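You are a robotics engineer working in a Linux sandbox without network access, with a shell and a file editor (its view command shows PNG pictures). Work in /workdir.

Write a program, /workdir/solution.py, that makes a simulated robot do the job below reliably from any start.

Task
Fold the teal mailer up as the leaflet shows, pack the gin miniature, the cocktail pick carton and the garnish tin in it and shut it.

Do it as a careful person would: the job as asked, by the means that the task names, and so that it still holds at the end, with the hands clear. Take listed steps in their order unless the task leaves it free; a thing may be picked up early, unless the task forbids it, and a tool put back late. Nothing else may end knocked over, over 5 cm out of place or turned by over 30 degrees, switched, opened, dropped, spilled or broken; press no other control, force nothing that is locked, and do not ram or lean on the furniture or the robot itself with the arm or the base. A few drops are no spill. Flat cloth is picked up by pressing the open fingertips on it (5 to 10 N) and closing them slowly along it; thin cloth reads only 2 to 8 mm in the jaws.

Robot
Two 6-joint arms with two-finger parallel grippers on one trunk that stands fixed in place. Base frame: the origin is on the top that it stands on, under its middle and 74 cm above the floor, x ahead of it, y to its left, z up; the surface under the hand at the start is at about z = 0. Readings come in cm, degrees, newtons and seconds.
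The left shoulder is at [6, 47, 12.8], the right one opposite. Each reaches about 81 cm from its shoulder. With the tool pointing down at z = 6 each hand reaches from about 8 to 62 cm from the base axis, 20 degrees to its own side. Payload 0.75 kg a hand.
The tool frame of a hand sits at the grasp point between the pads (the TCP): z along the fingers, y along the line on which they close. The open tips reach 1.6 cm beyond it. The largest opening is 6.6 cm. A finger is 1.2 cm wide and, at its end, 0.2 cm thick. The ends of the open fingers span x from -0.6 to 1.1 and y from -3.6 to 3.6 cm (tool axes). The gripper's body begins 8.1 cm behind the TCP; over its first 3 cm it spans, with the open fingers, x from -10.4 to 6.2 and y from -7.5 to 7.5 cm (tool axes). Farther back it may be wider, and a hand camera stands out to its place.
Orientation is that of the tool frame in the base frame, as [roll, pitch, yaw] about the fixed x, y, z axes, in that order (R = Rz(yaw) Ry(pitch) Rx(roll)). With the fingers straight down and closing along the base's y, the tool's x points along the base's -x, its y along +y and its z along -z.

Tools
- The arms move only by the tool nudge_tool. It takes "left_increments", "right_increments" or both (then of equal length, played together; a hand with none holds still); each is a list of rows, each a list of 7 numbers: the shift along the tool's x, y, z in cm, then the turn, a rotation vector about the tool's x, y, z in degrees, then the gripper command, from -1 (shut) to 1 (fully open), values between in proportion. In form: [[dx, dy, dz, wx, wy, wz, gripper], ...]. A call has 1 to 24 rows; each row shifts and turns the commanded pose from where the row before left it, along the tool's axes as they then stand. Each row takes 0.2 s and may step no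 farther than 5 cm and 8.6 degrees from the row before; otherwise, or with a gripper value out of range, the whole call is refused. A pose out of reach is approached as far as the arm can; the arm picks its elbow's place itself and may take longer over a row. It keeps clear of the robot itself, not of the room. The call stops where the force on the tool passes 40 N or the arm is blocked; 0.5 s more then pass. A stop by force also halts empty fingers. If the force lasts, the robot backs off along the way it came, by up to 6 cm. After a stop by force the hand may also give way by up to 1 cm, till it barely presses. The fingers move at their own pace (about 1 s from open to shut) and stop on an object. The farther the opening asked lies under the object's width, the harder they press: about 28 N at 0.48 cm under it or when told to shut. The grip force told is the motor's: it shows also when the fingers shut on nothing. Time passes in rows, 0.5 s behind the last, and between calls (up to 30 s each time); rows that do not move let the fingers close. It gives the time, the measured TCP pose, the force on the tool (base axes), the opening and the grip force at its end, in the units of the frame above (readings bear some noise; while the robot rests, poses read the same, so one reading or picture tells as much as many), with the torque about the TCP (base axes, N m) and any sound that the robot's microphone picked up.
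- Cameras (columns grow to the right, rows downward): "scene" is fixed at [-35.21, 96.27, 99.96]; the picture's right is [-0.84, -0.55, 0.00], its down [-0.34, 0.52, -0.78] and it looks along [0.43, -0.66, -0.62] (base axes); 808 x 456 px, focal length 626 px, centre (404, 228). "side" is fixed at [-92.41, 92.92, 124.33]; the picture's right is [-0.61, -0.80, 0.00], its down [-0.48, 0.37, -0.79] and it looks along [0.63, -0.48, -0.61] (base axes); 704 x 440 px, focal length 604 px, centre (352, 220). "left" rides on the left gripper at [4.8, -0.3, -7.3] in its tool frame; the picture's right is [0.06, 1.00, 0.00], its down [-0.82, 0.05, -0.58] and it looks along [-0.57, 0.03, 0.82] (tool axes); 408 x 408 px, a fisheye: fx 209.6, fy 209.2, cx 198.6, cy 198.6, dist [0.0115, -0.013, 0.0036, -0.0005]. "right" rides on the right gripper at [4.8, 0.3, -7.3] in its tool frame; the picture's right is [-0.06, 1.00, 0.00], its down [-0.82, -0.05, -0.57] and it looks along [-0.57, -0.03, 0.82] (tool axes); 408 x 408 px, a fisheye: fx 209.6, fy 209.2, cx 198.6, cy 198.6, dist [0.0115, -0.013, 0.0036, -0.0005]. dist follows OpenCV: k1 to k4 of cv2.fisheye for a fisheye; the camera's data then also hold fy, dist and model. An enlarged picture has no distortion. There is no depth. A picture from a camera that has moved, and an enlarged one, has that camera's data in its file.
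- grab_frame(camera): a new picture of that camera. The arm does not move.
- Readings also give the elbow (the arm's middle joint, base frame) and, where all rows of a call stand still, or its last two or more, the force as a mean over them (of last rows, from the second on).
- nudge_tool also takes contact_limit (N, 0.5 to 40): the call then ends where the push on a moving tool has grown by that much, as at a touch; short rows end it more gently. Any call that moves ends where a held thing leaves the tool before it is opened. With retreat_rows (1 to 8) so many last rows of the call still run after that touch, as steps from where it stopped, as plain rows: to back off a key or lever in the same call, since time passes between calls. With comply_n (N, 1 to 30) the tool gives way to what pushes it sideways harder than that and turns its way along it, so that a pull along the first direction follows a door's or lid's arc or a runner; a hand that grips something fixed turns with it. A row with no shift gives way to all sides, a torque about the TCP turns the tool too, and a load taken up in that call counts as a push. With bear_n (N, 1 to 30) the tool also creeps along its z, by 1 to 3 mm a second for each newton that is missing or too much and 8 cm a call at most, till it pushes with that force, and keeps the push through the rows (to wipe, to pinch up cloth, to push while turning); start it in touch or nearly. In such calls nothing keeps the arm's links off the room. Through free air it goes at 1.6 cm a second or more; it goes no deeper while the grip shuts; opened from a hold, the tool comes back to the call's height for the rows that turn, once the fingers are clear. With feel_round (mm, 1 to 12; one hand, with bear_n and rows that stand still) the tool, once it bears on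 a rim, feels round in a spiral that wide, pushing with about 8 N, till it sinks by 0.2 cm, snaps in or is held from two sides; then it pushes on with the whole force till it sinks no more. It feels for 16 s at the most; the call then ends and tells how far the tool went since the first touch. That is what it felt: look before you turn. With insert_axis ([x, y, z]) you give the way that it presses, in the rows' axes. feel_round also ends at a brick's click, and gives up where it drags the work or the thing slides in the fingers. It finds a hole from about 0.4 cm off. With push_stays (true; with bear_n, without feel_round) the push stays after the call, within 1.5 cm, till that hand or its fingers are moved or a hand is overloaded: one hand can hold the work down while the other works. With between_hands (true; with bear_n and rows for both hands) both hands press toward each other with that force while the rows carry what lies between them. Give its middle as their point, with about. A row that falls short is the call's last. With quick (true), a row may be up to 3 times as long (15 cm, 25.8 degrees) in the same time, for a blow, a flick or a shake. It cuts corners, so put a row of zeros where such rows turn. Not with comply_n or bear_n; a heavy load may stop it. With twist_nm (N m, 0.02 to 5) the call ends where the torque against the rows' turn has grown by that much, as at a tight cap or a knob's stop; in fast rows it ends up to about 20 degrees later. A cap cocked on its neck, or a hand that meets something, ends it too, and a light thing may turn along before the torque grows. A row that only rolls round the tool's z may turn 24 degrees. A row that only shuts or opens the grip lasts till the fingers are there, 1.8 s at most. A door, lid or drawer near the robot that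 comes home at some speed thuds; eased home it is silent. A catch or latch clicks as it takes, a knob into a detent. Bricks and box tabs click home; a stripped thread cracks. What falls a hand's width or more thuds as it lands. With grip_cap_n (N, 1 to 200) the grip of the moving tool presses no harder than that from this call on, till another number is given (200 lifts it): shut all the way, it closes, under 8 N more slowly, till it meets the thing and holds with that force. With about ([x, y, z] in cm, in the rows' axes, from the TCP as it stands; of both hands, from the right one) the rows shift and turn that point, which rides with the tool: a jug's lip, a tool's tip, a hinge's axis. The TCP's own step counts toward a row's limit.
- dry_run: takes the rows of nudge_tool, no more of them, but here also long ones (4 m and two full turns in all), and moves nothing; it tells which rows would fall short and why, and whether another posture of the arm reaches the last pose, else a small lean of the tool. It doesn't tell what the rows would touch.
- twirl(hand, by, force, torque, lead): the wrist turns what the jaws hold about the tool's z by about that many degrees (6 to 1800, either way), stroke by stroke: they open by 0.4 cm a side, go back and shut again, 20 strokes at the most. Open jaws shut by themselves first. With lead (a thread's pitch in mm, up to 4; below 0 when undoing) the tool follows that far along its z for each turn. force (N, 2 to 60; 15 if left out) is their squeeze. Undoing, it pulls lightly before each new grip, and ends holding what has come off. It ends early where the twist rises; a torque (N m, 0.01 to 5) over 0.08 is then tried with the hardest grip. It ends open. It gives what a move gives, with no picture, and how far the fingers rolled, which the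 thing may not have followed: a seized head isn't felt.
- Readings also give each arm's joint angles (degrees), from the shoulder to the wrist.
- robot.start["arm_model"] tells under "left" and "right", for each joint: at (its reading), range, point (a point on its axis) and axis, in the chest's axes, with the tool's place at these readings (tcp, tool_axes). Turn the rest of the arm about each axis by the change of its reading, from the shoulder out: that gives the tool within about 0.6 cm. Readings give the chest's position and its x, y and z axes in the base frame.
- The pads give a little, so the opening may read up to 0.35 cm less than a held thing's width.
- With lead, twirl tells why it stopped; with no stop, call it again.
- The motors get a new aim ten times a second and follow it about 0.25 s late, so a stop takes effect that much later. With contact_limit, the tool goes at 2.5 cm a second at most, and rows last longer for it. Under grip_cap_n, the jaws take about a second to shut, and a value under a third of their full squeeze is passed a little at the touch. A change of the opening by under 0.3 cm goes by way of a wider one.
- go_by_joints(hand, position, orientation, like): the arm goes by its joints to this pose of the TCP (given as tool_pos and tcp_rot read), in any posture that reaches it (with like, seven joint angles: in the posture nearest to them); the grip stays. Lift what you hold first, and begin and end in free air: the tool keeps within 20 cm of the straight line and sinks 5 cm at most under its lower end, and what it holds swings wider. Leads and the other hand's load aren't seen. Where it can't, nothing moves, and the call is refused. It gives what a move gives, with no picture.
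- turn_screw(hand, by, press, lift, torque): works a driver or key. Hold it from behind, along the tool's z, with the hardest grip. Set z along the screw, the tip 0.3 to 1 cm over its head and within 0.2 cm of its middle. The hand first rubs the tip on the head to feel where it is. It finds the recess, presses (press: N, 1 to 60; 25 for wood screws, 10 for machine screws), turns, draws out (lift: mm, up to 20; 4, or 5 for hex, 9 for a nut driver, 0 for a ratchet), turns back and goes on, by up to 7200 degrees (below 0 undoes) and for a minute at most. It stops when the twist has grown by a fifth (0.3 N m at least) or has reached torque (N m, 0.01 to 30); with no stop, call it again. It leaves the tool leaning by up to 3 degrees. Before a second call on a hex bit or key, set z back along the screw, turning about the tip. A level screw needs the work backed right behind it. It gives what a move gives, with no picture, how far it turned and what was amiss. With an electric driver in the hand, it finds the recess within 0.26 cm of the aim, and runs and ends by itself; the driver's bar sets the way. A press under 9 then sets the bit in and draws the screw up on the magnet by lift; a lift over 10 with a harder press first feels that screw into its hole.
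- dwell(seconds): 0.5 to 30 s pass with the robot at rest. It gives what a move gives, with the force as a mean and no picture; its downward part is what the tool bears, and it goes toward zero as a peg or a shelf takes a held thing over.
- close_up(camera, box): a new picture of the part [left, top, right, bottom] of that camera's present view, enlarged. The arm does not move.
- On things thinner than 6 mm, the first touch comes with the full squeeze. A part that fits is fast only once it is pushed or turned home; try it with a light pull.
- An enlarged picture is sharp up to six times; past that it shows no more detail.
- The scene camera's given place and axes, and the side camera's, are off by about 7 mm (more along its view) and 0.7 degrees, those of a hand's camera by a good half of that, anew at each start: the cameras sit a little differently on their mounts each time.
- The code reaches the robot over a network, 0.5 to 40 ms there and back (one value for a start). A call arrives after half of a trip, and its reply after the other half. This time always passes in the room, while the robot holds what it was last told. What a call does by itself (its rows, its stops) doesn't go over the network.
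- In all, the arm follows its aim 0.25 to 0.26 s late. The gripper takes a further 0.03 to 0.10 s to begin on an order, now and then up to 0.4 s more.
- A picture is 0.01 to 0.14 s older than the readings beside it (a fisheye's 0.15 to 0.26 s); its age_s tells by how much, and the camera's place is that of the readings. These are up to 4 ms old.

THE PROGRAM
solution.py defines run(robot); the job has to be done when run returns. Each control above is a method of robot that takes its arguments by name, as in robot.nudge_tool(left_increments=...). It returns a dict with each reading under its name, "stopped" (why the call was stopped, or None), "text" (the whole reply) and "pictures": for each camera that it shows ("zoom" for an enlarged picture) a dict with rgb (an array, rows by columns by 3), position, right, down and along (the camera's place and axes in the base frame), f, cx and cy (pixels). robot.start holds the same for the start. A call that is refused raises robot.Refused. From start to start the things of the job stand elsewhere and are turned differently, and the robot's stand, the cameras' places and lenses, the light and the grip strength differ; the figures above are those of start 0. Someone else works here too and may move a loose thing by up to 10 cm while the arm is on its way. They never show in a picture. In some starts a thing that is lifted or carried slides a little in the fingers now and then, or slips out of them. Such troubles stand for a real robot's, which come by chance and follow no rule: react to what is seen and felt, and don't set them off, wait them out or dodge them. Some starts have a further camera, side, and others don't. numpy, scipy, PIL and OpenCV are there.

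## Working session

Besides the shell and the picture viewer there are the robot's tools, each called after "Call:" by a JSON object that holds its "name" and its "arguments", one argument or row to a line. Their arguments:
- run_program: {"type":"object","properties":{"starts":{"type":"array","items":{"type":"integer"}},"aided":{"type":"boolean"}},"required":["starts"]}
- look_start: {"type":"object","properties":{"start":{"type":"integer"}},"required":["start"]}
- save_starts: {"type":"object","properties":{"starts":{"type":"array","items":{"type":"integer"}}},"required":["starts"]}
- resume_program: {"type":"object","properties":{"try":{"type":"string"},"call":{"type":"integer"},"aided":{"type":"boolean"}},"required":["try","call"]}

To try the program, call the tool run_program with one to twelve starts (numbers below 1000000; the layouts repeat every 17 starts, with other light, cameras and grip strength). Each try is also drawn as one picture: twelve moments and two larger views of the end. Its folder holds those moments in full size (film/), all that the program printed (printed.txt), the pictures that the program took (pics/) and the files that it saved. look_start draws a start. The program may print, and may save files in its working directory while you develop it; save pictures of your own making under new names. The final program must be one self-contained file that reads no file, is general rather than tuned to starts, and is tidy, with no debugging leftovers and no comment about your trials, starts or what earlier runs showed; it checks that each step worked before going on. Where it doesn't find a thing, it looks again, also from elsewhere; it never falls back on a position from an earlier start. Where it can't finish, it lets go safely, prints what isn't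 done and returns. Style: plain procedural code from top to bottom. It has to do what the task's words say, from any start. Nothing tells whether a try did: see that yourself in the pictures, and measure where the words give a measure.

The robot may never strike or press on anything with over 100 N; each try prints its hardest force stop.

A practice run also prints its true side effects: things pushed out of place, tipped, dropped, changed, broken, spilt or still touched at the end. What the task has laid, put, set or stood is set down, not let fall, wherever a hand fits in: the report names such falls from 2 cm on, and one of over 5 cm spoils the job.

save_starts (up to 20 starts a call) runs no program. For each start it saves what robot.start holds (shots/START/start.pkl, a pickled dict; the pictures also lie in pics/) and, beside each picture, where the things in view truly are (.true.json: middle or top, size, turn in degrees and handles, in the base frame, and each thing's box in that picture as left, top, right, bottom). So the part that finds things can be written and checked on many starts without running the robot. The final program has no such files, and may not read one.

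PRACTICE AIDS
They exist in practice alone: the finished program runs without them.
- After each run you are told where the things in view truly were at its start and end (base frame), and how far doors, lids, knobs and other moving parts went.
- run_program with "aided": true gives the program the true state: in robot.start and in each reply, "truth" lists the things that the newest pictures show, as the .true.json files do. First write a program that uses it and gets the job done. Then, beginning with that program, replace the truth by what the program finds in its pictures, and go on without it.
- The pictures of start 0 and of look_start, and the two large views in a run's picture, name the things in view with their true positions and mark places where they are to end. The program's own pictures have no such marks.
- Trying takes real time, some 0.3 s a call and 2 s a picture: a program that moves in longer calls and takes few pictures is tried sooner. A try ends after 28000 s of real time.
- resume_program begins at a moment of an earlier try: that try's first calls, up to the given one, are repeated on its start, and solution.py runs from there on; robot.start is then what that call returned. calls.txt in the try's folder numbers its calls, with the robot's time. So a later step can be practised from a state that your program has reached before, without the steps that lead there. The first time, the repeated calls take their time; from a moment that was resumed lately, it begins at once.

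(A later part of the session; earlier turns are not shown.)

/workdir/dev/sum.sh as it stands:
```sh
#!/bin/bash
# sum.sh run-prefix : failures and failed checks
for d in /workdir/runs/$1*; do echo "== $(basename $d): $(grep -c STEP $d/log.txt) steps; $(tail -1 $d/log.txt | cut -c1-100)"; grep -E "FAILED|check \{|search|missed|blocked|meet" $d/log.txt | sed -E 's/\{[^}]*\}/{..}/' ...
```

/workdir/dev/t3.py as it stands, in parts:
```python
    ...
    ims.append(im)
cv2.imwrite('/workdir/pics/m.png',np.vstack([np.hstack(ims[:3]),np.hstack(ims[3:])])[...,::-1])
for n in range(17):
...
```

Call:
{"name": "run_program", "arguments": {
  "starts": [3,4,9,15,2,7,8,10],
  "aided": true
}}

```text
start 3: the program ran to its end; ended at 891 s after 554 calls; force stops 1, the hardest at 40 N; side effects: kit box on the floor; kit picks on the floor; kit lime on the floor; picture: runs/064_start3/film.png
truly, at the start (base frame, cm): teal mailer middle [25.8, 7.5, 0.1], turned 99.0 degrees; gin miniature middle [4.6, -26.3, 1.0], turned 116.0 degrees; teal mailer inside top [25.4, 7.5, 0.2], turned 99.0 degrees; cocktail pick carton middle [12.7, 31.3, 0.9], turned -95.0 degrees; garnish tin middle [26.5, 34.9, 0.9], turned -164.0 degrees; teal mailer left outer wall middle [27.5, -3.7, 0.1], turned to -0.0 degrees (shut 90.0, open 0.0); teal mailer left front ear middle [35.2, -1.8, 0.1], turned to -0.0 degrees (shut 90.0, open 0.0); teal mailer left wall top middle [27.9, -6.6, 0.1], turned to 0.0 degrees (shut 90.0, open 0.0); teal mailer front wall middle [33.7, 8.7, 0.1], turned to 0.0 degrees (shut 90.0, open 0.0); teal mailer left inner wall middle [28.3, -9.4, 0.1], turned to 0.0 degrees (shut 90.0, open 0.0); teal mailer left back ear middle [19.6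, -4.2, 0.1], turned to 0.0 degrees (shut 90.0, open 0.0); teal mailer back wall middle [17.8, 6.3, 0.1], turned to -0.0 degrees (shut 90.0, open 0.0); teal mailer left lid wing middle [11.3, -4.5, 0.1], turned to 0.0 degrees (shut 90.0, open 0.0); teal mailer right front ear middle [32.0, 19.3, 0.1], turned to -0.0 degrees (shut 90.0, open 0.0); teal mailer right outer wall middle [24.1, 18.7, 0.1], turned to -0.0 degrees (shut 90.0, open 0.0); teal mailer lid middle [10.0, 5.1, 0.1], turned to -0.0 degrees (shut 90.0, open 0.0)
truly, at the end (base frame, cm): teal mailer middle [28.0, 9.3, -73.9], turned 142.0 degrees; gin miniature middle [28.7, 7.1, -72.8], turned 107.0 degrees; cocktail pick carton middle [43.3, 39.4, -73.1], turned 8.0 degrees; garnish tin middle [108.1, -47.4, -71.3], turned -52.0 degrees
truly, parts that move: teal mailer left outer wall turns from 90 (shut) to 0 (open) degrees: -0 at the start, -0 to 90.6 on the way, 89.5 at the end; teal mailer left front ear turns from 90 (shut) to 0 (open) degrees: -0 at the start, -77.5 to 171.2 on the way, 89.5 at the end; teal mailer left wall top turns from 90 (shut) to 0 (open) degrees: 0 at the start, -0.1 to 93.6 on the way, 89.3 at the end; teal mailer front wall turns from 90 (shut) to 0 (open) degrees: 0 at the start, 0 to 163.3 on the way, 90.2 at the end; teal mailer left inner wall turns from 90 (shut) to 0 (open) degrees: 0 at the start, 0 to 104.7 on the way, 89.9 at the end; teal mailer left back ear turns from 90 (shut) to 0 (open) degrees: 0 at the start, -47 to 167.7 on the way, 89.4 at the end; teal mailer back wall turns from 90 (shut) to 0 (open) degrees: -0 at the start, -0 to 167.4 on the way, 91.2 at the end; teal mailer left lid wing turns from 90 (shut) to 0 (open) degrees: 0 at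 the start, 0 to 164.3 on the way, 92.1 at the end

start 4: the program ran to its end; ended at 858 s after 544 calls; force stops 0; side effects: none; picture: runs/064_start4/film.png
truly, at the start (base frame, cm): teal mailer middle [31.5, 5.6, 0.1], turned 90.0 degrees; gin miniature middle [30.1, -28.4, 1.0], turned 151.0 degrees; teal mailer inside top [31.1, 5.6, 0.2], turned 90.0 degrees; cocktail pick carton middle [35.3, 27.5, 1.0], turned -45.0 degrees; garnish tin middle [7.7, 33.7, 0.9], turned -108.0 degrees; teal mailer left outer wall middle [31.5, -5.7, 0.1], turned to -0.0 degrees (shut 90.0, open 0.0); teal mailer left back ear middle [23.6, -5.0, 0.1], turned to 0.0 degrees (shut 90.0, open 0.0); teal mailer left wall top middle [31.4, -8.6, 0.1], turned to 0.0 degrees (shut 90.0, open 0.0); teal mailer back wall middle [23.5, 5.7, 0.1], turned to -0.0 degrees (shut 90.0, open 0.0); teal mailer left inner wall middle [31.4, -11.5, 0.1], turned to 0.0 degrees (shut 90.0, open 0.0); teal mailer left front ear middle [39.3, -5.1, 0.1], turned to -0.0 degrees (shut 90.0, open 0.0); teal mailer front wall middle [39.6, 5.5, 0.1], turned to 0.0 degrees (shut 90.0, open 0.0); teal mailer left lid wing middle [15.3, -4.0, 0.1], turned to 0.0 degrees (shut 90.0, open 0.0); teal mailer lid middle [15.6, 5.7, 0.1], turned to -0.0 degrees (shut 90.0, open 0.0); teal mailer right inner wall middle [31.7, 22.7, 0.1], turned to -0.0 degrees (shut 90.0, open 0.0); teal mailer right back ear middle [23.7, 16.3, 0.1], turned to 0.0 degrees (shut 90.0, open 0.0)
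truly, at the end (base frame, cm): teal mailer middle [25.6, 0.2, 0.1], turned 83.0 degrees; cocktail pick carton middle [26.1, 3.4, 1.1], turned -8.0 degrees; garnish tin middle [25.7, 3.1, 2.8], turned -57.0 degrees; teal mailer right wall top middle [26.7, 8.5, 5.5], turned to 87.0 degrees (shut 90.0, open 0.0); teal mailer left wall top middle [24.5, -8.1, 5.5], turned to 88.1 degrees (shut 90.0, open 0.0); teal mailer right outer wall middle [26.7, 8.8, 2.8], turned to 89.5 degrees (shut 90.0, open 0.0); teal mailer right lid wing middle [26.0, 8.0, 3.3], turned to 88.9 degrees (shut 90.0, open 0.0); teal mailer left outer wall middle [24.5, -8.3, 2.8], turned to 89.5 degrees (shut 90.0, open 0.0); teal mailer right inner wall middle [26.6, 8.2, 2.9], turned to 92.3 degrees (shut 90.0, open 0.0); teal mailer left inner wall middle [24.5, -7.8, 2.9], turned to 91.1 degrees (shut 90.0, open 0.0); teal mailer lid middle [24.9, 0.3, 5.3], turned to 98.4 degrees (shut 90.0, open 0.0); teal mailer front wall middle [30.9, -0.5, 2.8], turned to 89.8 degrees (shut 90.0, open 0.0); teal mailer tuck flap middle [30.4, -0.4, 2.7], turned to 80.4 degrees (shut 90.0, open 0.0)
truly, parts that move: teal mailer left outer wall turns from 90 (shut) to 0 (open) degrees: -0 at the start, -0 to 90.6 on the way, 89.5 at the end; teal mailer left back ear turns from 90 (shut) to 0 (open) degrees: 0 at the start, -47.2 to 166.5 on the way, 89.5 at the end; teal mailer left wall top turns from 90 (shut) to 0 (open) degrees: 0 at the start, -0.3 to 96 on the way, 88.1 at the end; teal mailer back wall turns from 90 (shut) to 0 (open) degrees: -0 at the start, -0 to 167.8 on the way, 83.9 at the end; teal mailer left inner wall turns from 90 (shut) to 0 (open) degrees: 0 at the start, 0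 to 107.2 on the way, 91.1 at the end; teal mailer left front ear turns from 90 (shut) to 0 (open) degrees: -0 at the start, -75.2 to 170.4 on the way, 89.5 at the end; teal mailer front wall turns from 90 (shut) to 0 (open) degrees: 0 at the start, 0 to 162.5 on the way, 89.8 at the end; teal mailer left lid wing turns from 90 (shut) to 0 (open) degrees: 0 at the start, 0 to 167.5 on the way, 94.9 at the end

start 9: the program ran to its end; ended at 659 s after 415 calls; force stops 0; side effects: kit picks is still touched; kit picks does not stay where it was left; picture: runs/064_start9/film.png
truly, at the start (base frame, cm): teal mailer middle [23.1, -0.4, 0.1], turned 117.0 degrees; gin miniature middle [18.9, -25.9, 1.0], turned -165.0 degrees; teal mailer inside top [22.7, -0.6, 0.2], turned 117.0 degrees; cocktail pick carton middle [1.8, 19.8, 0.9], turned 39.0 degrees; garnish tin middle [16.2, 33.3, 0.9], turned 33.0 degrees; teal mailer front wall middle [30.2, 3.3, 0.1], turned to 0.0 degrees (shut 90.0, open 0.0); teal mailer left front ear middle [35.0, -6.3, 0.1], turned to -0.0 degrees (shut 90.0, open 0.0); teal mailer left outer wall middle [28.2, -10.5, 0.1], turned to -0.0 degrees (shut 90.0, open 0.0); teal mailer left wall top middle [29.5, -13.1, 0.1], turned to 0.0 degrees (shut 90.0, open 0.0); teal mailer back wall middle [15.9, -4.0, 0.1], turned to -0.0 degrees (shut 90.0, open 0.0); teal mailer left back ear middle [20.9, -13.5, 0.1], turned to 0.0 degrees (shut 90.0, open 0.0); teal mailer left inner wall middle [30.8, -15.6, 0.1], turned to 0.0 degrees (shut 90.0, open 0.0); teal mailer right front ear middle [25.3, 12.7, 0.1], turned to -0.0 degrees (shut 90.0, open 0.0); teal mailer right outer wall middle [18.0, 9.7, 0.1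], turned to -0.0 degrees (shut 90.0, open 0.0); teal mailer right wall top middle [16.6, 12.3, 0.1], turned to 0.0 degrees (shut 90.0, open 0.0); teal mailer right back ear middle [11.2, 5.6, 0.1], turned to 0.0 degrees (shut 90.0, open 0.0)
truly, at the end (base frame, cm): teal mailer middle [31.4, -16.3, 0.1], turned 82.0 degrees; gin miniature middle [30.4, -18.5, 1.2], turned -96.0 degrees; teal mailer inside top [31.0, -16.2, 0.2], turned 82.0 degrees; cocktail pick carton middle [23.7, 6.2, 3.0], turned 9.0 degrees; garnish tin middle [16.2, 33.3, 0.9], turned 33.0 degrees; teal mailer right lid wing middle [22.3, -5.3, 8.2], turned to -0.7 degrees (shut 90.0, open 0.0); teal mailer right outer wall middle [32.5, -7.8, 2.8], turned to 89.5 degrees (shut 90.0, open 0.0); teal mailer right wall top middle [32.5, -8.0, 5.5], turned to 87.3 degrees (shut 90.0, open 0.0); teal mailer right inner wall middle [32.4, -8.3, 2.9], turned to 92.1 degrees (shut 90.0, open 0.0); teal mailer lid middle [21.2, -15.0, 8.1], turned to -56.4 degrees (shut 90.0, open 0.0); teal mailer back wall middle [25.9, -15.6, 2.8], turned to 86.3 degrees (shut 90.0, open 0.0); teal mailer tuck flap middle [14.7, -14.1, 11.9], turned to -0.0 degrees (shut 90.0, open 0.0); teal mailer left lid wing middle [19.9, -24.6, 8.3], turned to 4.9 degrees (shut 90.0, open 0.0); teal mailer front wall middle [36.6, -17.0, 2.8], turned to 90.9 degrees (shut 90.0, open 0.0); teal mailer left wall top middle [30.3, -24.6, 5.5], turned to 87.7 degrees (shut 90.0, open 0.0); teal mailer left back ear middle [27.1, -24.2, 2.8], turned to 89.8 degrees (shut 90.0, open 0.0)
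truly, parts that move: teal mailer front wall turns from 90 (shut) to 0 (open) degrees: 0 at the start, 0 to 162.9 on the way, 90.9 at the end; teal mailer left front ear turns from 90 (shut) to 0 (open) degrees: -0 at the start, -76.3 to 171.7 on the way, 89.8 at the end; teal mailer left outer wall turns from 90 (shut) to 0 (open) degrees: -0 at the start, -0.1 to 90.6 on the way, 89.5 at the end; teal mailer left wall top turns from 90 (shut) to 0 (open) degrees: 0 at the start, -0.2 to 93.7 on the way, 87.7 at the end; teal mailer back wall turns from 90 (shut) to 0 (open) degrees: -0 at the start, -0 to 166.2 on the way, 86.3 at the end; teal mailer left back ear turns from 90 (shut) to 0 (open) degrees: 0 at the start, -78.7 to 167.6 on the way, 89.8 at the end; teal mailer left inner wall turns from 90 (shut) to 0 (open) degrees: 0 at the start, 0 to 107.8 on the way, 92.4 at the end; teal mailer right front ear turns from 90 (shut) to 0 (open) degrees: -0 at the start, -76.3 to 170 on the way, 89.9 at the end
GiveUp("a pose is out of the left arm's reach") ['pack_all', 'pack', 'put_in', 'go', 'play', 'commands']

start 15: the program ran to its end; ended at 837 s after 546 calls; force stops 0; side effects: none; picture: runs/064_start15/film.png
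truly, at the start (base frame, cm): teal mailer middle [22.6, 25.1, 0.1], turned 93.0 degrees; gin miniature middle [24.6, -23.8, 1.0], turned 168.0 degrees; teal mailer inside top [22.2, 25.1, 0.2], turned 93.0 degrees; cocktail pick carton middle [12.7, 60.5, 0.9], turned -68.0 degrees; garnish tin middle [25.6, 55.1, 0.9], turned 76.0 degrees; teal mailer right front ear middle [29.9, 36.2, 0.1], turned to -0.0 degrees (shut 90.0, open 0.0); teal mailer right outer wall middle [22.0, 36.4, 0.1], turned to -0.0 degrees (shut 90.0, open 0.0); teal mailer right wall top middle [21.8, 39.3, 0.1], turned to 0.0 degrees (shut 90.0, open 0.0); teal mailer front wall middle [30.6, 25.5, 0.1], turned to 0.0 degrees (shut 90.0, open 0.0); teal mailer right inner wall middle [21.7, 42.2, 0.1], turned to 0.0 degrees (shut 90.0, open 0.0); teal mailer right back ear middle [14.2, 35.3, 0.1], turned to 0.0 degrees (shut 90.0, open 0.0); teal mailer back wall middle [14.6, 24.6, 0.1], turned to -0.0 degrees (shut 90.0, open 0.0); teal mailer left front ear middle [31.1, 14.9, 0.1], turned to -0.0 degrees (shut 90.0, open 0.0); teal mailer left outer wall middle [23.3, 13.8, 0.1], turned to -0.0 degrees (shut 90.0, open 0.0); teal mailer right lid wing middle [6.0, 33.9, 0.1], turned to 0.0 degrees (shut 90.0, open 0.0); teal mailer left wall top middle [23.4, 10.9, 0.1], turned to 0.0 degrees (shut 90.0, open 0.0)
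truly, at the end (base frame, cm): teal mailer middle [25.4, 0.2, 0.1], turned 90.0 degrees; gin miniature middle [25.3, -2.7, 1.2], turned 91.0 degrees; teal mailer inside top [25.0, 0.2, 0.2], turned 90.0 degrees; cocktail pick carton middle [25.4, 3.2, 1.1], turned 0.0 degrees; garnish tin middle [25.6, 55.1, 0.9], turned 77.0 degrees; teal mailer right lid wing middle [15.6, 10.0, 9.0], turned to 5.7 degrees (shut 90.0, open 0.0); teal mailer left lid wing middle [15.4, -9.5, 8.8], turned to 0.5 degrees (shut 90.0, open 0.0); teal mailer right wall top middle [25.5, 8.6, 5.5], turned to 88.9 degrees (shut 90.0, open 0.0); teal mailer left wall top middle [25.4, -8.2, 5.5], turned to 87.9 degrees (shut 90.0, open 0.0); teal mailer right outer wall middle [25.5, 8.8, 2.8], turned to 89.5 degrees (shut 90.0, open 0.0); teal mailer left outer wall middle [25.4, -8.4, 2.8], turned to 89.5 degrees (shut 90.0, open 0.0); teal mailer right inner wall middle [25.5, 8.3, 2.9], turned to 91.4 degrees (shut 90.0, open 0.0); teal mailer left inner wall middle [25.4, -7.9, 2.9], turned to 91.7 degrees (shut 90.0, open 0.0); teal mailer tuck flap middle [9.6, 0.3, 13.4], turned to -0.0 degrees (shut 90.0, open 0.0); teal mailer lid middle [15.6, 0.2, 8.7], turned to -48.5 degrees (shut 90.0, open 0.0); teal mailer back wall middle [19.9, 0.2, 2.8], turned to 86.3 degrees (shut 90.0, open 0.0)
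truly, parts that move: teal mailer right front ear turns from 90 (shut) to 0 (open) degrees: -0 at the start, -74.1 to 172 on the way, 89.5 at the end; teal mailer right outer wall turns from 90 (shut) to 0 (open) degrees: -0 at the start, -0.1 to 90.6 on the way, 89.5 at the end; teal mailer right wall top turns from 90 (shut) to 0 (open) degrees: 0 at the start, -0.4 to 93.3 on the way, 88.9 at the end; teal mailer front wall turns from 90 (shut) to 0 (open) degrees: 0 at the start, 0 to 162.2 on the way, 89.9 at the end; teal mailer right inner wall turns from 90 (shut) to 0 (open) degrees: 0 at the start, 0 to 108.2 on the way, 91.4 at the end; teal mailer right back ear turns from 90 (shut) to 0 (open) degrees: 0 at the start, -78 to 167.9 on the way, 89.7 at the end; teal mailer back wall turns from 90 (shut) to 0 (open) degrees: -0 at the start, -0.1 to 166 on the way, 86.3 at the end; teal mailer left front ear turns from 90 (shut) to 0 (open) degrees: -0 at the start, -74.1 to 170.7 on the way, 89.5 at the end
GiveUp('the garnish tin could not be picked up') ['pack_all', 'pack', 'pick']

start 2: the program ran to its end; ended at 856 s after 549 calls; force stops 0; side effects: none; picture: runs/064_start2/film.png
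truly, at the start (base frame, cm): teal mailer middle [17.4, 1.4, 0.1], turned 55.0 degrees; gin miniature middle [5.4, -31.6, 1.0], turned -175.0 degrees; teal mailer inside top [17.0, 1.6, 0.2], turned 55.0 degrees; cocktail pick carton middle [18.0, 31.0, 0.9], turned -178.0 degrees; garnish tin middle [24.2, 19.9, 1.1], turned -40.0 degrees; teal mailer front wall middle [23.9, -3.2, 0.1], turned to -0.0 degrees (shut 90.0, open 0.0); teal mailer right front ear middle [30.0, 5.6, 0.1], turned to -0.0 degrees (shut 90.0, open 0.0); teal mailer left front ear middle [17.7, -11.9, 0.1], turned to -0.0 degrees (shut 90.0, open 0.0); teal mailer right inner wall middle [27.2, 15.4, 0.1], turned to -0.0 degrees (shut 90.0, open 0.0); teal mailer right wall top middle [25.6, 13.0, 0.1], turned to -0.0 degrees (shut 90.0, open 0.0); teal mailer right outer wall middle [23.9, 10.6, 0.1], turned to -0.0 degrees (shut 90.0, open 0.0); teal mailer left outer wall middle [10.9, -7.8, 0.1], turned to -0.0 degrees (shut 90.0, open 0.0); teal mailer left wall top middle [9.2, -10.2, 0.1], turned to -0.0 degrees (shut 90.0, open 0.0); teal mailer left inner wall middle [7.5, -12.6, 0.1], turned to -0.0 degrees (shut 90.0, open 0.0); teal mailer back wall middle [10.8, 6.0, 0.1], turned to 0.0 degrees (shut 90.0, open 0.0); teal mailer right back ear middle [17.1, 14.7, 0.1], turned to 0.0 degrees (shut 90.0, open 0.0)
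truly, at the end (base frame, cm): teal mailer middle [27.5, 0.7, 0.1], turned 89.0 degrees; cocktail pick carton middle [27.5, 3.9, 1.1], turned 178.0 degrees; garnish tin middle [27.1, 3.7, 2.8], turned 19.0 degrees; teal mailer right wall top middle [27.6, 9.1, 5.5], turned to 87.3 degrees (shut 90.0, open 0.0); teal mailer left wall top middle [27.3, -7.7, 5.5], turned to 87.4 degrees (shut 90.0, open 0.0); teal mailer right outer wall middle [27.7, 9.3, 2.8], turned to 89.5 degrees (shut 90.0, open 0.0); teal mailer left outer wall middle [27.3, -7.9, 2.8], turned to 89.5 degrees (shut 90.0, open 0.0); teal mailer right lid wing middle [27.0, 8.3, 3.3], turned to 94.7 degrees (shut 90.0, open 0.0); teal mailer right inner wall middle [27.6, 8.8, 2.9], turned to 91.9 degrees (shut 90.0, open 0.0); teal mailer left inner wall middle [27.3, -7.4, 2.9], turned to 91.9 degrees (shut 90.0, open 0.0); teal mailer left front ear middle [30.3, -7.7, 2.6], turned to 89.5 degrees (shut 90.0, open 0.0); teal mailer lid middle [26.7, 0.7, 5.3], turned to 98.6 degrees (shut 90.0, open 0.0); teal mailer back wall middle [21.8, 0.8, 2.8], turned to 83.6 degrees (shut 90.0, open 0.0); teal mailer tuck flap middle [32.3, 0.6, 2.7], turned to 80.1 degrees (shut 90.0, open 0.0); teal mailer front wall middle [32.8, 0.6, 2.8], turned to 90.3 degrees (shut 90.0, open 0.0)
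truly, parts that move: teal mailer front wall turns from 90 (shut) to 0 (open) degrees: -0 at the start, -0 to 162.2 on the way, 90.3 at the end; teal mailer right front ear turns from 90 (shut) to 0 (open) degrees: -0 at the start, -73.9 to 172 on the way, 89.5 at the end; teal mailer left front ear turns from 90 (shut) to 0 (open) degrees: -0 at the start, -73.9 to 171.9 on the way, 89.5 at the end; teal mailer right inner wall turns from 90 (shut) to 0 (open) degrees: -0 at the start, -0 to 108.1 on the way, 91.9 at the end; teal mailer right wall top turns from 90 (shut) to 0 (open) degrees: -0 at the start, -0.2 to 91 on the way, 87.3 at the end; teal mailer right outer wall turns from 90 (shut) to 0 (open) degrees: -0 at the start, -0 to 90.6 on the way, 89.5 at the end; teal mailer left outer wall turns from 90 (shut) to 0 (open) degrees: -0 at the start, -0.1 to 90.6 on the way, 89.5 at the end; teal mailer left wall top turns from 90 (shut) to 0 (open) degrees: -0 at the start, -0.4 to 93.6 on the way, 87.4 at the end

start 7: the program ran to its end; ended at 865 s after 533 calls; force stops 0; side effects: none; picture: runs/064_start7/film.png
truly, at the start (base frame, cm): teal mailer middle [28.3, 10.9, 0.1], turned 118.0 degrees; gin miniature middle [15.1, -27.8, 1.0], turned 159.0 degrees; teal mailer inside top [28.0, 10.8, 0.2], turned 118.0 degrees; cocktail pick carton middle [28.3, 42.3, 0.9], turned 16.0 degrees; garnish tin middle [29.8, 32.3, 0.9], turned 86.0 degrees; teal mailer left back ear middle [26.4, -2.2, 0.1], turned to 0.0 degrees (shut 90.0, open 0.0); teal mailer left outer wall middle [33.6, 1.0, 0.1], turned to -0.0 degrees (shut 90.0, open 0.0); teal mailer left wall top middle [35.0, -1.6, 0.1], turned to 0.0 degrees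 (shut 90.0, open 0.0); teal mailer left inner wall middle [36.4, -4.1, 0.1], turned to 0.0 degrees (shut 90.0, open 0.0); teal mailer back wall middle [21.2, 7.1, 0.1], turned to -0.0 degrees (shut 90.0, open 0.0); teal mailer left lid wing middle [18.7, -5.3, 0.1], turned to 0.0 degrees (shut 90.0, open 0.0); teal mailer left front ear middle [40.3, 5.3, 0.1], turned to -0.0 degrees (shut 90.0, open 0.0); teal mailer lid middle [14.2, 3.4, 0.1], turned to -0.0 degrees (shut 90.0, open 0.0); teal mailer front wall middle [35.4, 14.7, 0.1], turned to 0.0 degrees (shut 90.0, open 0.0); teal mailer right back ear middle [16.3, 16.6, 0.1], turned to 0.0 degrees (shut 90.0, open 0.0); teal mailer tuck flap middle [7.5, -0.2, 0.1], turned to -0.0 degrees (shut 90.0, open 0.0)
truly, at the end (base frame, cm): teal mailer middle [27.7, 0.4, 0.1], turned 89.0 degrees; teal mailer right wall top middle [27.9, 8.8, 5.5], turned to 89.0 degrees (shut 90.0, open 0.0); teal mailer left wall top middle [27.6, -8.0, 5.5], turned to 88.4 degrees (shut 90.0, open 0.0); teal mailer right outer wall middle [27.9, 9.0, 2.8], turned to 89.5 degrees (shut 90.0, open 0.0); teal mailer right inner wall middle [27.9, 8.5, 2.9], turned to 90.2 degrees (shut 90.0, open 0.0); teal mailer left outer wall middle [27.6, -8.2, 2.8], turned to 89.5 degrees (shut 90.0, open 0.0); teal mailer left inner wall middle [27.6, -7.7, 2.9], turned to 90.8 degrees (shut 90.0, open 0.0); teal mailer left front ear middle [30.6, -8.0, 2.6], turned to 89.5 degrees (shut 90.0, open 0.0); teal mailer lid middle [27.5, 0.4, 5.3], turned to 93.6 degrees (shut 90.0, open 0.0); teal mailer tuck flap middle [32.8, 0.3, 2.7], turned to 85.7 degrees (shut 90.0, open 0.0); teal mailer front wall middle [33.1, 0.3, 2.8], turned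 to 90.5 degrees (shut 90.0, open 0.0)
truly, parts that move: teal mailer left back ear turns from 90 (shut) to 0 (open) degrees: 0 at the start, -81.1 to 164 on the way, 89.5 at the end; teal mailer left outer wall turns from 90 (shut) to 0 (open) degrees: -0 at the start, -0.2 to 90.6 on the way, 89.5 at the end; teal mailer left wall top turns from 90 (shut) to 0 (open) degrees: 0 at the start, -0.3 to 95.8 on the way, 88.4 at the end; teal mailer left inner wall turns from 90 (shut) to 0 (open) degrees: 0 at the start, -0.4 to 107.7 on the way, 90.8 at the end; teal mailer back wall turns from 90 (shut) to 0 (open) degrees: -0 at the start, -0.1 to 167.2 on the way, 88.6 at the end; teal mailer left lid wing turns from 90 (shut) to 0 (open) degrees: 0 at the start, -4.3 to 160 on the way, 90.9 at the end; teal mailer left front ear turns from 90 (shut) to 0 (open) degrees: -0 at the start, -68.8 to 170.8 on the way, 89.5 at the end; teal mailer lid turns from 90 (shut) to 0 (open) degrees: -0 at the start, -92.7 to 93.7 on the way, 93.6 at the end

start 8: the program ran to its end; ended at 922 s after 572 calls; force stops 1, the hardest at 40 N; side effects: none; picture: runs/064_start8/film.png
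truly, at the start (base frame, cm): teal mailer middle [18.0, 5.7, 0.1], turned 113.0 degrees; gin miniature middle [32.2, -26.7, 1.0], turned -173.0 degrees; teal mailer inside top [17.7, 5.5, 0.2], turned 113.0 degrees; cocktail pick carton middle [17.8, 33.8, 0.9], turned -169.0 degrees; garnish tin middle [22.1, 43.2, 0.9], turned -150.0 degrees; teal mailer right front ear middle [21.2, 18.5, 0.1], turned to -0.0 degrees (shut 90.0, open 0.0); teal mailer right inner wall middle [11.4, 21.4, 0.1], turned to 0.0 degrees (shut 90.0, open 0.0); teal mailer right wall top middle [12.6, 18.8, 0.1], turned to 0.0 degrees (shut 90.0, open 0.0); teal mailer right outer wall middle [13.7, 16.1, 0.1], turned to -0.0 degrees (shut 90.0, open 0.0); teal mailer left inner wall middle [24.7, -10.1, 0.1], turned to 0.0 degrees (shut 90.0, open 0.0); teal mailer front wall middle [25.4, 8.7, 0.1], turned to 0.0 degrees (shut 90.0, open 0.0)
truly, at the end (base frame, cm): teal mailer middle [27.3, -0.6, 0.1], turned 88.0 degrees; gin miniature middle [27.0, -3.5, 1.2], turned -92.0 degrees; cocktail pick carton middle [27.2, 2.5, 1.1], turned 177.0 degrees; garnish tin middle [26.9, 2.1, 2.8], turned -92.0 degrees; teal mailer left wall top middle [27.0, -9.0, 5.5], turned to 88.0 degrees (shut 90.0, open 0.0); teal mailer right wall top middle [27.6, 7.8, 5.5], turned to 88.3 degrees (shut 90.0, open 0.0); teal mailer left outer wall middle [27.0, -9.2, 2.8], turned to 89.5 degrees (shut 90.0, open 0.0); teal mailer left inner wall middle [27.0, -8.7, 2.9], turned to 91.2 degrees (shut 90.0, open 0.0); teal mailer left front ear middle [30.0, -9.1, 2.7], turned to 89.5 degrees (shut 90.0, open 0.0); teal mailer right outer wall middle [27.6, 8.0, 2.8], turned to 89.5 degrees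 (shut 90.0, open 0.0); teal mailer right lid wing middle [27.0, 7.2, 3.3], turned to 88.9 degrees (shut 90.0, open 0.0); teal mailer right inner wall middle [27.6, 7.5, 2.9], turned to 91.0 degrees (shut 90.0, open 0.0); teal mailer right front ear middle [30.6, 7.6, 2.7], turned to 89.5 degrees (shut 90.0, open 0.0); teal mailer lid middle [26.6, -0.6, 5.3], turned to 98.3 degrees (shut 90.0, open 0.0); teal mailer tuck flap middle [32.1, -0.8, 2.7], turned to 80.5 degrees (shut 90.0, open 0.0); teal mailer front wall middle [32.7, -0.8, 2.8], turned to 89.8 degrees (shut 90.0, open 0.0)
truly, parts that move: teal mailer right front ear turns from 90 (shut) to 0 (open) degrees: -0 at the start, -68.3 to 171 on the way, 89.5 at the end; teal mailer right inner wall turns from 90 (shut) to 0 (open) degrees: 0 at the start, 0 to 105 on the way, 91 at the end; teal mailer right wall top turns from 90 (shut) to 0 (open) degrees: 0 at the start, -0.3 to 94.4 on the way, 88.3 at the end; teal mailer right outer wall turns from 90 (shut) to 0 (open) degrees: -0 at the start, -0 to 90.6 on the way, 89.5 at the end; teal mailer left inner wall turns from 90 (shut) to 0 (open) degrees: 0 at the start, 0 to 107.8 on the way, 91.2 at the end; teal mailer front wall turns from 90 (shut) to 0 (open) degrees: 0 at the start, 0 to 160.2 on the way, 89.8 at the end; teal mailer left wall top turns from 90 (shut) to 0 (open) degrees: 0 at the start, -0.3 to 93.5 on the way, 88 at the end; teal mailer left back ear turns from 90 (shut) to 0 (open) degrees: 0 at the start, -45.4 to 167.6 on the way, 89.5 at the end

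start 10: the program ran to its end; ended at 848 s after 529 calls; force stops 0; side effects: none; picture: runs/064_start10/film.png
truly, at the start (base frame, cm): teal mailer middle [20.1, 9.7, 0.1], turned 123.0 degrees; gin miniature middle [28.1, -25.4, 1.0], turned -53.0 degrees; teal mailer inside top [19.7, 9.5, 0.2], turned 123.0 degrees; cocktail pick carton middle [18.9, 35.3, 0.9], turned -68.0 degrees; garnish tin middle [30.7, 33.8, 0.9], turned 39.0 degrees; teal mailer right front ear middle [20.9, 22.9, 0.1], turned to -0.0 degrees (shut 90.0, open 0.0); teal mailer right inner wall middle [10.8, 24.1, 0.1], turned to 0.0 degrees (shut 90.0, open 0.0); teal mailer right wall top middle [12.4, 21.7, 0.1], turned to 0.0 degrees (shut 90.0, open 0.0); teal mailer front wall middle [26.8, 14.0, 0.1], turned to 0.0 degrees (shut 90.0, open 0.0); teal mailer right outer wall middle [14.0, 19.2, 0.1], turned to -0.0 degrees (shut 90.0, open 0.0)
truly, at the end (base frame, cm): teal mailer middle [26.8, -0.3, 0.1], turned 90.0 degrees; cocktail pick carton middle [26.5, 3.1, 1.1], turned 0.0 degrees; garnish tin middle [26.2, 2.7, 2.8], turned 99.0 degrees; teal mailer left wall top middle [26.9, -8.6, 5.5], turned to 88.5 degrees (shut 90.0, open 0.0); teal mailer right wall top middle [26.8, 8.1, 5.5], turned to 87.6 degrees (shut 90.0, open 0.0); teal mailer left outer wall middle [26.9, -8.9, 2.8], turned to 89.5 degrees (shut 90.0, open 0.0); teal mailer right lid wing middle [26.4, 7.5, 3.3], turned to 88.9 degrees (shut 90.0, open 0.0); teal mailer left front ear middle [29.9, -8.6, 2.7], turned to 89.5 degrees (shut 90.0, open 0.0); teal mailer right inner wall middle [26.8, 7.8, 2.9], turned to 91.6 degrees (shut 90.0, open 0.0); teal mailer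 lid middle [26.4, -0.3, 5.3], turned to 95.6 degrees (shut 90.0, open 0.0); teal mailer tuck flap middle [31.8, -0.2, 2.7], turned to 83.5 degrees (shut 90.0, open 0.0); teal mailer front wall middle [32.2, -0.2, 2.8], turned to 89.5 degrees (shut 90.0, open 0.0)
truly, parts that move: teal mailer right front ear turns from 90 (shut) to 0 (open) degrees: -0 at the start, -75.5 to 134.1 on the way, 89.5 at the end; teal mailer right inner wall turns from 90 (shut) to 0 (open) degrees: 0 at the start, 0 to 108.1 on the way, 91.6 at the end; teal mailer right wall top turns from 90 (shut) to 0 (open) degrees: 0 at the start, -0.3 to 92.5 on the way, 87.6 at the end; teal mailer front wall turns from 90 (shut) to 0 (open) degrees: 0 at the start, 0 to 162.6 on the way, 89.5 at the end; teal mailer right outer wall turns from 90 (shut) to 0 (open) degrees: -0 at the start, -0.1 to 90.4 on the way, 89.5 at the end; teal mailer right back ear turns from 90 (shut) to 0 (open) degrees: 0 at the start, -81.9 to 165.2 on the way, 89.4 at the end; teal mailer left lid wing turns from 90 (shut) to 0 (open) degrees: 0 at the start, 0 to 165.2 on the way, 92.6 at the end; teal mailer left inner wall turns from 90 (shut) to 0 (open) degrees: 0 at the start, 0 to 108.2 on the way, 90.7 at the end
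```

```bash
cd /workdir; W=200 dev/sum.sh 064
```

```text
== 064_start10: 14 steps; END #529 t=848 B=87 L=96 T=84 lw=93 rw=89 M[26.8, -0.3, 0.1]y90t0
  search 29 131 74 259 223 [ 12.08   5.95 128.14] 2
  search 132 168 30 307 238 [ 13.27   5.64 128.27] 6
  search 81 135 41 254 229 [ 12.97   6.11 126.24] 2
  search 124 189 29 343 239 [ 12.62   4.91 127.99] 2
  search 163 89 13 250 7 [ 18.67   3.64 123.06] 49
  search 198 100 6 295 295 [25.88 -1.01 89.78] 199
== 064_start15: 11 steps; 
   70 left hand out of reach, approached as far as the arm can: row 2 (row 2: the arm would meet the robot's body; short by 0.9 cm and 0.0 degrees)
   71 left hand out of reach, approached as far as the arm can: row 1 (row 1: the arm would meet the robot's body; short by 0.6 cm and 0.0 degrees)
  search 20 132 443 -2375 361 [18.78 14.26 44.63] 30
  search 18 208 338 -1430 1451 [20.51 18.06 90.69] 335
  search 58 132 12 423 36 [19.78 -0.56 48.57] 11
  search 59 124 75 324 63 [14.75 -1.16 83.99] 22
  search 75 137 41 376 44 [15.05  0.7  85.21] 7
== 064_start2: 14 steps; END #549 t=856 B=84 L=99 T=80 lw=90 rw=95 M[27.5, 0.7, 0.1]y89t0
  search 74 134 77 259 25 [16.09 -2.55 85.11] 0
  search 99 175 34 359 32 [14.06 -2.86 84.04] 49
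  search 64 148 49 263 48 [17.05 -2.33 85.27] 4
  search 147 214 23 442 113 [15.47 -1.06 74.24] 15
  search 154 83 20 169 169 [25.03  0.6  89.16] 149
  search 213 90 11 207 207 [26.43 -0.43 90.66] 213
  search 174 205 15 209 208 [26.02 -0.14 90.24] 177
== 064_start3: 15 steps; END #554 t=891  M[28.0, 9.3, -73.9]y142t0
  search 134 192 12 535 528 [25.01 -0.37 89.41] 125
  search 34 119 84 386 329 [ 13.48   4.26 118.57] 5
  search 116 166 36 517 306 [ 13.07   3.49 127.98] 5
  search 95 130 54 426 289 [ 12.81   3.37 128.41] 5
  search 139 183 33 538 320 [ 12.83   3.5  125.67] 5
  search 139 120 22 259 148 [ 11.29  11.15 128.81] 22
  search 185 73 10 287 283 [24.87  0.08 89.68] 209
  search 235 210 16 230 229 [25.18  0.2  88.3 ] 237
  FAILED 488 a hand met something in its way ['close_lid:1811', 'bear_down:1056', 'go:622', 'play:608'] B=91 L=19 T=91 lw=92 rw=84 M[32.2, 0.7, 0.1]y93t0
  search 757 158 12 193 193 [32.81  0.68 89.97] 755
== 064_start4: 14 steps; END #544 t=858 B=84 L=98 T=80 rw=89 M[25.6, 0.2, 0.1]y83t0
  search 60 126 84 230 44 [15.09 -0.01 89.52] 45
  search 96 190 34 311 311 [25.73  0.18 89.29] 98
  search 52 134 52 214 214 [25.55  0.12 89.21] 52
  search 102 207 22 367 367 [25.64  0.14 89.98] 102
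  search 128 98 38 243 -199 [ 10.75   5.99 133.17] 39
  search 213 86 8 328 328 [25.43  0.24 88.65] 214
  search 189 209 14 209 209 [25.15  0.26 88.96] 191
== 064_start7: 14 steps; END #533 t=865 B=89 L=94 T=86 M[27.7, 0.4, 0.1]y89t0
  search 66 109 79 187 187 [25.59 -0.23 89.67] 65
  search 92 167 31 242 242 [25.73 -0.24 90.27] 92
  search 72 119 40 161 161 [25.59 -0.18 89.72] 72
  search 110 184 19 313 313 [25.71 -0.21 90.68] 110
  search 147 95 44 217 216 [25.81  0.09 89.73] 148
== 064_start8: 15 steps; END #572 t=922 B=84 L=98 rw=89 M[27.3, -0.6, 0.1]y88t0
  FAILED 72 a hand met something in its way ['lift_front_edge:1153', 'place_blank:1140', 'slide_mailer:1103', 'play:608']  M[31.4, 9.6, 0.1]y97t0
check {..} #86 t=121  M[31.2, 9.6, 0.1]y101t0
  search 31 140 80 401 192 [ 13.48   1.74 130.56] 12
  search 96 185 42 495 213 [ 12.51   2.15 131.93] 5
  search 67 147 57 387 217 [ 13.05   2.83 130.87] 2
  search 109 220 31 543 201 [ 13.19   1.58 131.34] 4
  search 147 84 21 242 78 [ 20.87   0.91 126.38] 37
  search 209 90 8 341 341 [25.84 -0.14 89.7 ] 210
  search 240 206 14 221 221 [25.99 -0.5  91.12] 237
== 064_start9: 11 steps; 
  search 0 50 213 -929 553 [ 31.12 -13.21  77.29] 4
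  search 0 34 265 -1241 288 [ 27.63 -14.46  99.07] 38
```

```bash
cd /workdir; f(){ grep -v "shapes\|  search" runs/064_start$1/log.txt | cut -c1-${3:-170} | tail -$2; }; f 3 26; echo; f 9 44 | head -16; echo; f 15 44 | head -22
```

```text
[82 99] #485 t=778 B=91 L=12 T=96 lw=92 rw=84 M[31.7, 0.4, 0.1]y89t0
[87 60] #486 t=779 B=91 L=17 T=92 lw=92 rw=84 M[32.0, 0.6, 0.1]y92t0
[94. 45.] #487 t=780 B=91 L=20 T=100 lw=92 rw=84 M[32.2, 0.7, 0.1]y93t0
  STOP 488 row 3 (left hand): the force on the tool passed its limit at 40 N (the rea
  FAILED 488 a hand met something in its way ['close_lid:1811', 'bear_down:1056', 'go:622', 'play:608'] B=91 L=19 T=91 lw=92 rw=84 M[32.2, 0.7, 0.1]y93t0
check {'lid': 10, 'tuck': 72} #505 t=809 B=91 L=6 T=76 lw=92 rw=84 M[32.8, 1.2, 0.1]y91t0
STEP the lid right 513
leaning #519 t=827 |l [ 0.33 -0.06 12.88] e[ 0.03 -0.02 -0.03] F[-7 -3  0] g5.7 B=91 L=29 T=76 lw=92 rw=83 M[33.2, 1.2, 0.1]y89t0
stop #524 t=840 |r [-0.32  6.47  3.47] e[-0.02 -0.01 -0.22] F[-7  4  2] g0.0 B=91 L=27 T=79 lw=92 rw=83 M[33.6, 1.2, 0.1]y87t0
[42. 68.] #525 t=842 B=91 L=30 T=89 lw=92 rw=83 M[34.4, 1.4, 0.2]y83t1
[44 85] #526 t=843 B=91 L=30 T=105 lw=92 rw=84 M[34.5, 1.4, 0.2]y82t3
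[ 46 100] #527 t=844 B=91 L=29 T=117 lw=92 rw=84 M[35.2, 1.4, 0.1]y83t0
[ 50 114] #528 t=846 B=91 L=30 T=132 lw=92 rw=84 M[35.8, 1.3, 0.1]y82t0
[ 58 113] #531 t=848 B=91 L=30 T=131 lw=92 rw=84 M[36.1, 1.2, 0.1]y83t2
  STOP 532 row 1 (left hand): the held thing left the tool; the commanded pose is now
[ 64 112] #532 t=848 B=91 L=30 T=133 lw=92 rw=84 M[36.8, 1.1, 0.1]y84t4
[ 71 109] #533 t=850 B=91 L=22 T=104 lw=92 rw=84 M[39.0, 0.9, 0.1]y85t0
[ 77 104] #534 t=851 B=91 L=14 T=96 lw=92 rw=84 M[39.4, 0.9, 0.0]y86t2
[82 99] #535 t=852 B=91 L=8 T=96 lw=92 rw=84 M[39.9, 0.9, 0.0]y88t3
[87 60] #536 t=854 B=91 L=17 T=90 lw=92 rw=84 M[40.3, 1.2, 0.1]y90t0
[94. 45.] #537 t=855 B=91 L=24 T=97 lw=92 rw=84 M[40.5, 1.3, 0.4]y93t4
pressed #538 t=857 |l [-0.24 -4.81  8.34] e[-0.17 -0.22  3.22] F[ 6  3 34] g6.0 B=91 L=27 T=98 lw=92 rw=84 M[40.5, 1.3, 0.6]y93t6
  STOP 541 row 4 (left hand): the held thing left the tool; the commanded pose is now
   543 heard: thud, thud, thud, thud
check ok #552 t=883  M[28.0, 9.3, -73.9]y142t0
END #554 t=891  M[28.0, 9.3, -73.9]y142t0

check ok #261 t=451 F=90 B=86 L=-47 lfe=96 lbe=98 rfe=95 rbe=97 M[25.6, -0.1, 0.1]y89t0
STEP an outer side wall left 261
over #269 t=465 F=91 B=86 L=-48 lfe=96 lbe=98 lo=1 rfe=95 rbe=97 ro=91 rt=70 ri=13 M[25.5, 0.0, 0.1]y89t0
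check ok #276 t=474 F=91 B=86 lfe=96 lbe=98 lo=1 lt=1 li=1 rfe=95 rbe=97 ri=1 M[25.5, 0.0, 0.1]y89t0
STEP an inner side wall left 276
rolled #281 [90.4, 72.0, 108.2, 89.9, 90.0] 90.8 86.1 [ 9.05 -0.47  1.75] F[9 1 1] g0.54 0
drawn #282 [90.4, 71.7, 108.5, 90.0, 90.0] 90.8 86.1 [ 9.04 -0.46  1.75] F[ 1 -3  7] g0.56 0
   283 heard: click, click
drawn #283 [90.4, 87.9, 92.6, 90.0, 90.0] 90.8 86.1 [ 9.   -0.48  1.19] F[ 7  1 26] g0.63 2
check ok #291 t=497 F=91 B=86 lfe=96 lbe=98 lo=1 lt=1 rfe=90 ro=90 rt=88 ri=92 M[25.7, -0.4, 0.1]y90t0
STEP an outer side wall right 291
  gap 0.08
over #317 t=535 F=91 B=86 lfe=96 lbe=98 lo=91 lt=74 li=12 rbe=90 ro=90 rt=88 ri=92 M[25.6, -0.2, 0.1]y91t0
check ok #324 t=544 F=91 B=86 L=-48 lfe=96 lbe=98 li=1 lw=5 rbe=90 ro=90 rt=88 ri=92 M[25.5, -0.1, 0.1]y91t0
STEP an inner side wall right 324
rolled #329 [90.2, 72.6, 107.7, 89.6, 89.7] 90.9 86.2 [-8.54 -0.22  1.58] F[3 0 0] g0.51 0

  slip [0.12 0.07 1.76] 0.12
packed gin 0.71 [-2.7   0.16  0.  ] [0.2, 2.2]
  coc 0.98 [ 12.64  60.65 111.52] [12.7, 60.5, 0.9]
drawn out #433 t=714 |l [44.07  0.08  6.68] e[ 0.06  0.23 -0.17] F[-1  0 -4] g0.0 rw=6 M[25.4, 0.2, 0.1]y90t0
  coc 0.94 [ 17.5   54.65 119.6 ] [17.8, 54.5, 0.9]
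  coc 0.98 [ 17.75  54.65 111.52] [17.8, 54.5, 0.9]
drawn out #446 t=735 |l [44.38 -0.22  6.76] e[ 0.01 -0.07 -0.1 ] F[ 0  0 -5] g0.0 rw=6 M[25.4, 0.2, 0.1]y90t0
  coc 0.96 [ 25.9   45.79 110.48] [25.8, 45.6, 0.9]
  coc 0.91 [ 25.95  45.74 110.48] [25.8, 45.6, 0.9]
  slip [0.03 0.15 0.  ] 0.85
packed coc 0.95 [2.95 0.1  0.  ] [0.2, 1.9]
  gar 0.13 [25.8  55.35  0.  ] [25.6, 55.1, 0.9]
found gar 1.0 [25.85 55.25  0.  ] [25.6, 55.1, 0.9]
  gar 0.23 [25.7  55.35  0.  ] [25.6, 55.1, 0.9]
found gar 1.0 [25.85 55.25  0.  ] [25.6, 55.1, 0.9]
  gar 0.17 [25.65 55.34  0.  ] [25.6, 55.1, 0.9]
found gar 1.0 [25.85 55.25  0.  ] [25.6, 55.1, 0.9]
  gar 0.13 [25.6  55.34  0.  ] [25.6, 55.1, 0.9]
found gar 1.0 [25.85 55.25  0.  ] [25.6, 55.1, 0.9]
  gar 0.21 [25.74 55.35  0.  ] [25.6, 55.1, 0.9]
found gar 1.0 [25.85 55.25  0.  ] [25.6, 55.1, 0.9]
  gar 0.17 [25.65 55.45  0.  ] [25.6, 55.1, 0.9]
```

```bash
cd /workdir; grep -v "shapes\|  search" runs/064_start3/log.txt | cut -c1-170 | tail -46 | head -20; echo; grep -v "shapes" runs/064_start9/log.txt | cut -c1-170 | tail -27 | head -13; cat > dev/sheet.py <<'EOF'
import sys,glob,cv2,numpy as np
# sheet.py run n1 n2 ... : contact sheet of saved pictures
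run=sys.argv[1]; ims=[]
for a in sys.argv[2:]:
    f=(glob.glob(f'/workdir/runs/{run}/pics/{int(a):03d}_*.png') if a.isdigit() else glob.glob(f'/workdir/runs/{run}/film/{a[1:]}*'))[0]
    im=cv2.imread(f); im=cv2.resize(im,None,fx=408/im.shape[0],fy=408/im.shape[0]); cv2.putText(im,a,(5,20),0,0.7,(0,0,255),2); ims.append(im)
rows=[[]]
for im in ims:
    if sum(i.shape[1] for i in rows[-1])+im.shape[1]>1650: rows.append([])
    rows[-1].append(im)
W=max(sum(i.shape[1] for i in r) for r in rows)
cv2.imwrite('/workdir/pics/m.png',np.vstack([np.pad(np.hstack(r),((0,0),(0,W-sum(i.shape[1] for i in r)),(0,0))) for r in rows]))
EOF
ls runs/064_start15/pics | awk -F_ '$1>=478 && $1<=492' | grep png | tr '\n' ' '; ls runs/064_start9/pics | awk -F_ '$1>=385' | grep png | tr '\n' ' ';  ls runs/064_start3/pics | awk -F_ '$1>=455 && $1<490' | grep png | tr '\n' ' '
```

```text
pinched #411 t=668 B=87 L=-6 lw=164 rw=90 M[25.1, 0.6, 0.1]y91t0
wing #413 t=673 |r [-13.85   5.8   11.99] e[0.14 0.13 0.17] F[ 6 -4  0] g4.5 B=87 L=-6 lw=92 rw=90 M[25.1, 0.5, 0.1]y91t0
check ok #423 t=682 B=87 L=-22 lw=92 rw=90 M[25.2, 0.7, 0.1]y89t0
STEP the tuck flap left 423
  gap 0.11
  gap 0.08
rolled #446 t=714 |l [ 2.36  9.87 13.1 ] e[-0.14 -0.16 -0.32] F[-4 -2  2] g0.1 B=85 L=-40 T=130 lw=92 rw=84 M[25.0, 0.7, 0.1]y89t0
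forward #448 t=720 |l [ 2.24  0.06 15.58] e[-0.27  0.27  0.06] F[2 7 4] g0.1 B=85 L=18 T=76 lw=92 rw=83 M[25.0, 0.7, 0.1]y88t0
check ok #462 t=736 B=85 L=-1 T=73 lw=92 rw=83 M[25.2, 0.7, 0.1]y89t0
STEP the lid right 462
leaning #469 t=752 |l [-0.46 -0.13 13.03] e[-0.13 -0.04  0.16] F[-8 -2  0] g5.7 B=85 L=35 T=73 lw=92 rw=83 M[25.9, 0.7, 0.1]y88t0
stop #474 t=765 |r [0.09 6.23 3.53] e[ 0.04 -0.02 -0.16] F[-8  2  3] g0.0 B=85 L=34 T=75 lw=92 rw=83 M[26.0, 0.7, 0.1]y88t0
[42. 69.] #475 t=766 B=86 L=35 T=90 lw=92 rw=83 M[27.0, 0.7, 0.1]y86t0
[44 85] #476 t=768 B=86 L=34 T=103 lw=92 rw=83 M[27.3, 0.7, 0.1]y86t0
[ 46 100] #477 t=769 B=86 L=34 T=122 lw=92 rw=84 M[27.9, 0.6, 0.1]y85t0
[ 50 114] #478 t=771 B=86 L=34 T=126 lw=92 rw=84 M[28.1, 0.6, 0.1]y85t0
[ 58 113] #481 t=773 B=86 L=20 T=114 lw=92 rw=84 M[31.1, 0.4, 0.1]y85t0
[ 64 112] #482 t=774 B=86 L=26 T=94 lw=92 rw=84 M[31.1, 0.4, 0.1]y85t0
[ 71 109] #483 t=775 B=86 L=28 T=95 lw=92 rw=84 M[31.2, 0.4, 0.1]y86t0
[ 77 104] #484 t=776 B=88 L=20 T=95 lw=92 rw=84 M[31.5, 0.4, 0.1]y88t0

check ok #339 t=567 F=91 B=86 lfe=90 lo=90 lt=88 li=92 lw=5 rbe=90 ro=90 rt=87 ri=92 M[25.5, 0.0, 0.1]y91t0
  gin 0.8 [ 16.19 -29.9  315.92] [15.3, -29.9, 1.0]
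  gin 0.77 [ 15.99 -29.95 314.56] [15.3, -29.9, 1.0]
  slip [-0.38 -0.15 -5.  ] 0.39
packed gin 0.54 [-2.8   0.35  0.  ] [0.2, 2.2]
  coc 1.0 [ 1.95 22.1   9.04] [1.6, 22.1, 0.9]
  coc 0.99 [ 2.   21.9   9.04] [1.6, 22.1, 0.9]
  search 0 50 213 -929 553 [ 31.12 -13.21  77.29] 4
  slip [-0.03 -0.11 -4.72] 0.89
  search 0 34 265 -1241 288 [ 27.63 -14.46  99.07] 38
packed coc -0.08 [ 3.15 -7.72  0.  ] [0.0, 1.7]
found coc 1.0 [25.3   2.8   2.96] [24.8, 2.9, 0.9]
  coc 1.0 [25.3   3.    1.04] [24.8, 2.9, 0.9]
480_left.png 490_left.png 386_right.png 389_right.png 399_right.png 407_right.png 411_left.png 415_left.png 424_left.png 425_scene.png 426_side.png 433_left.png 434_scene.png 435_side.png 439_left.png 440_right.png 441_scene.png 442_side.png 445_left.png 449_left.png 457_left.png 458_scene.png 459_side.png 466_right.png 467_scene.png 468_side.png 476_left.png 477_scene.png 478_side.png 
```

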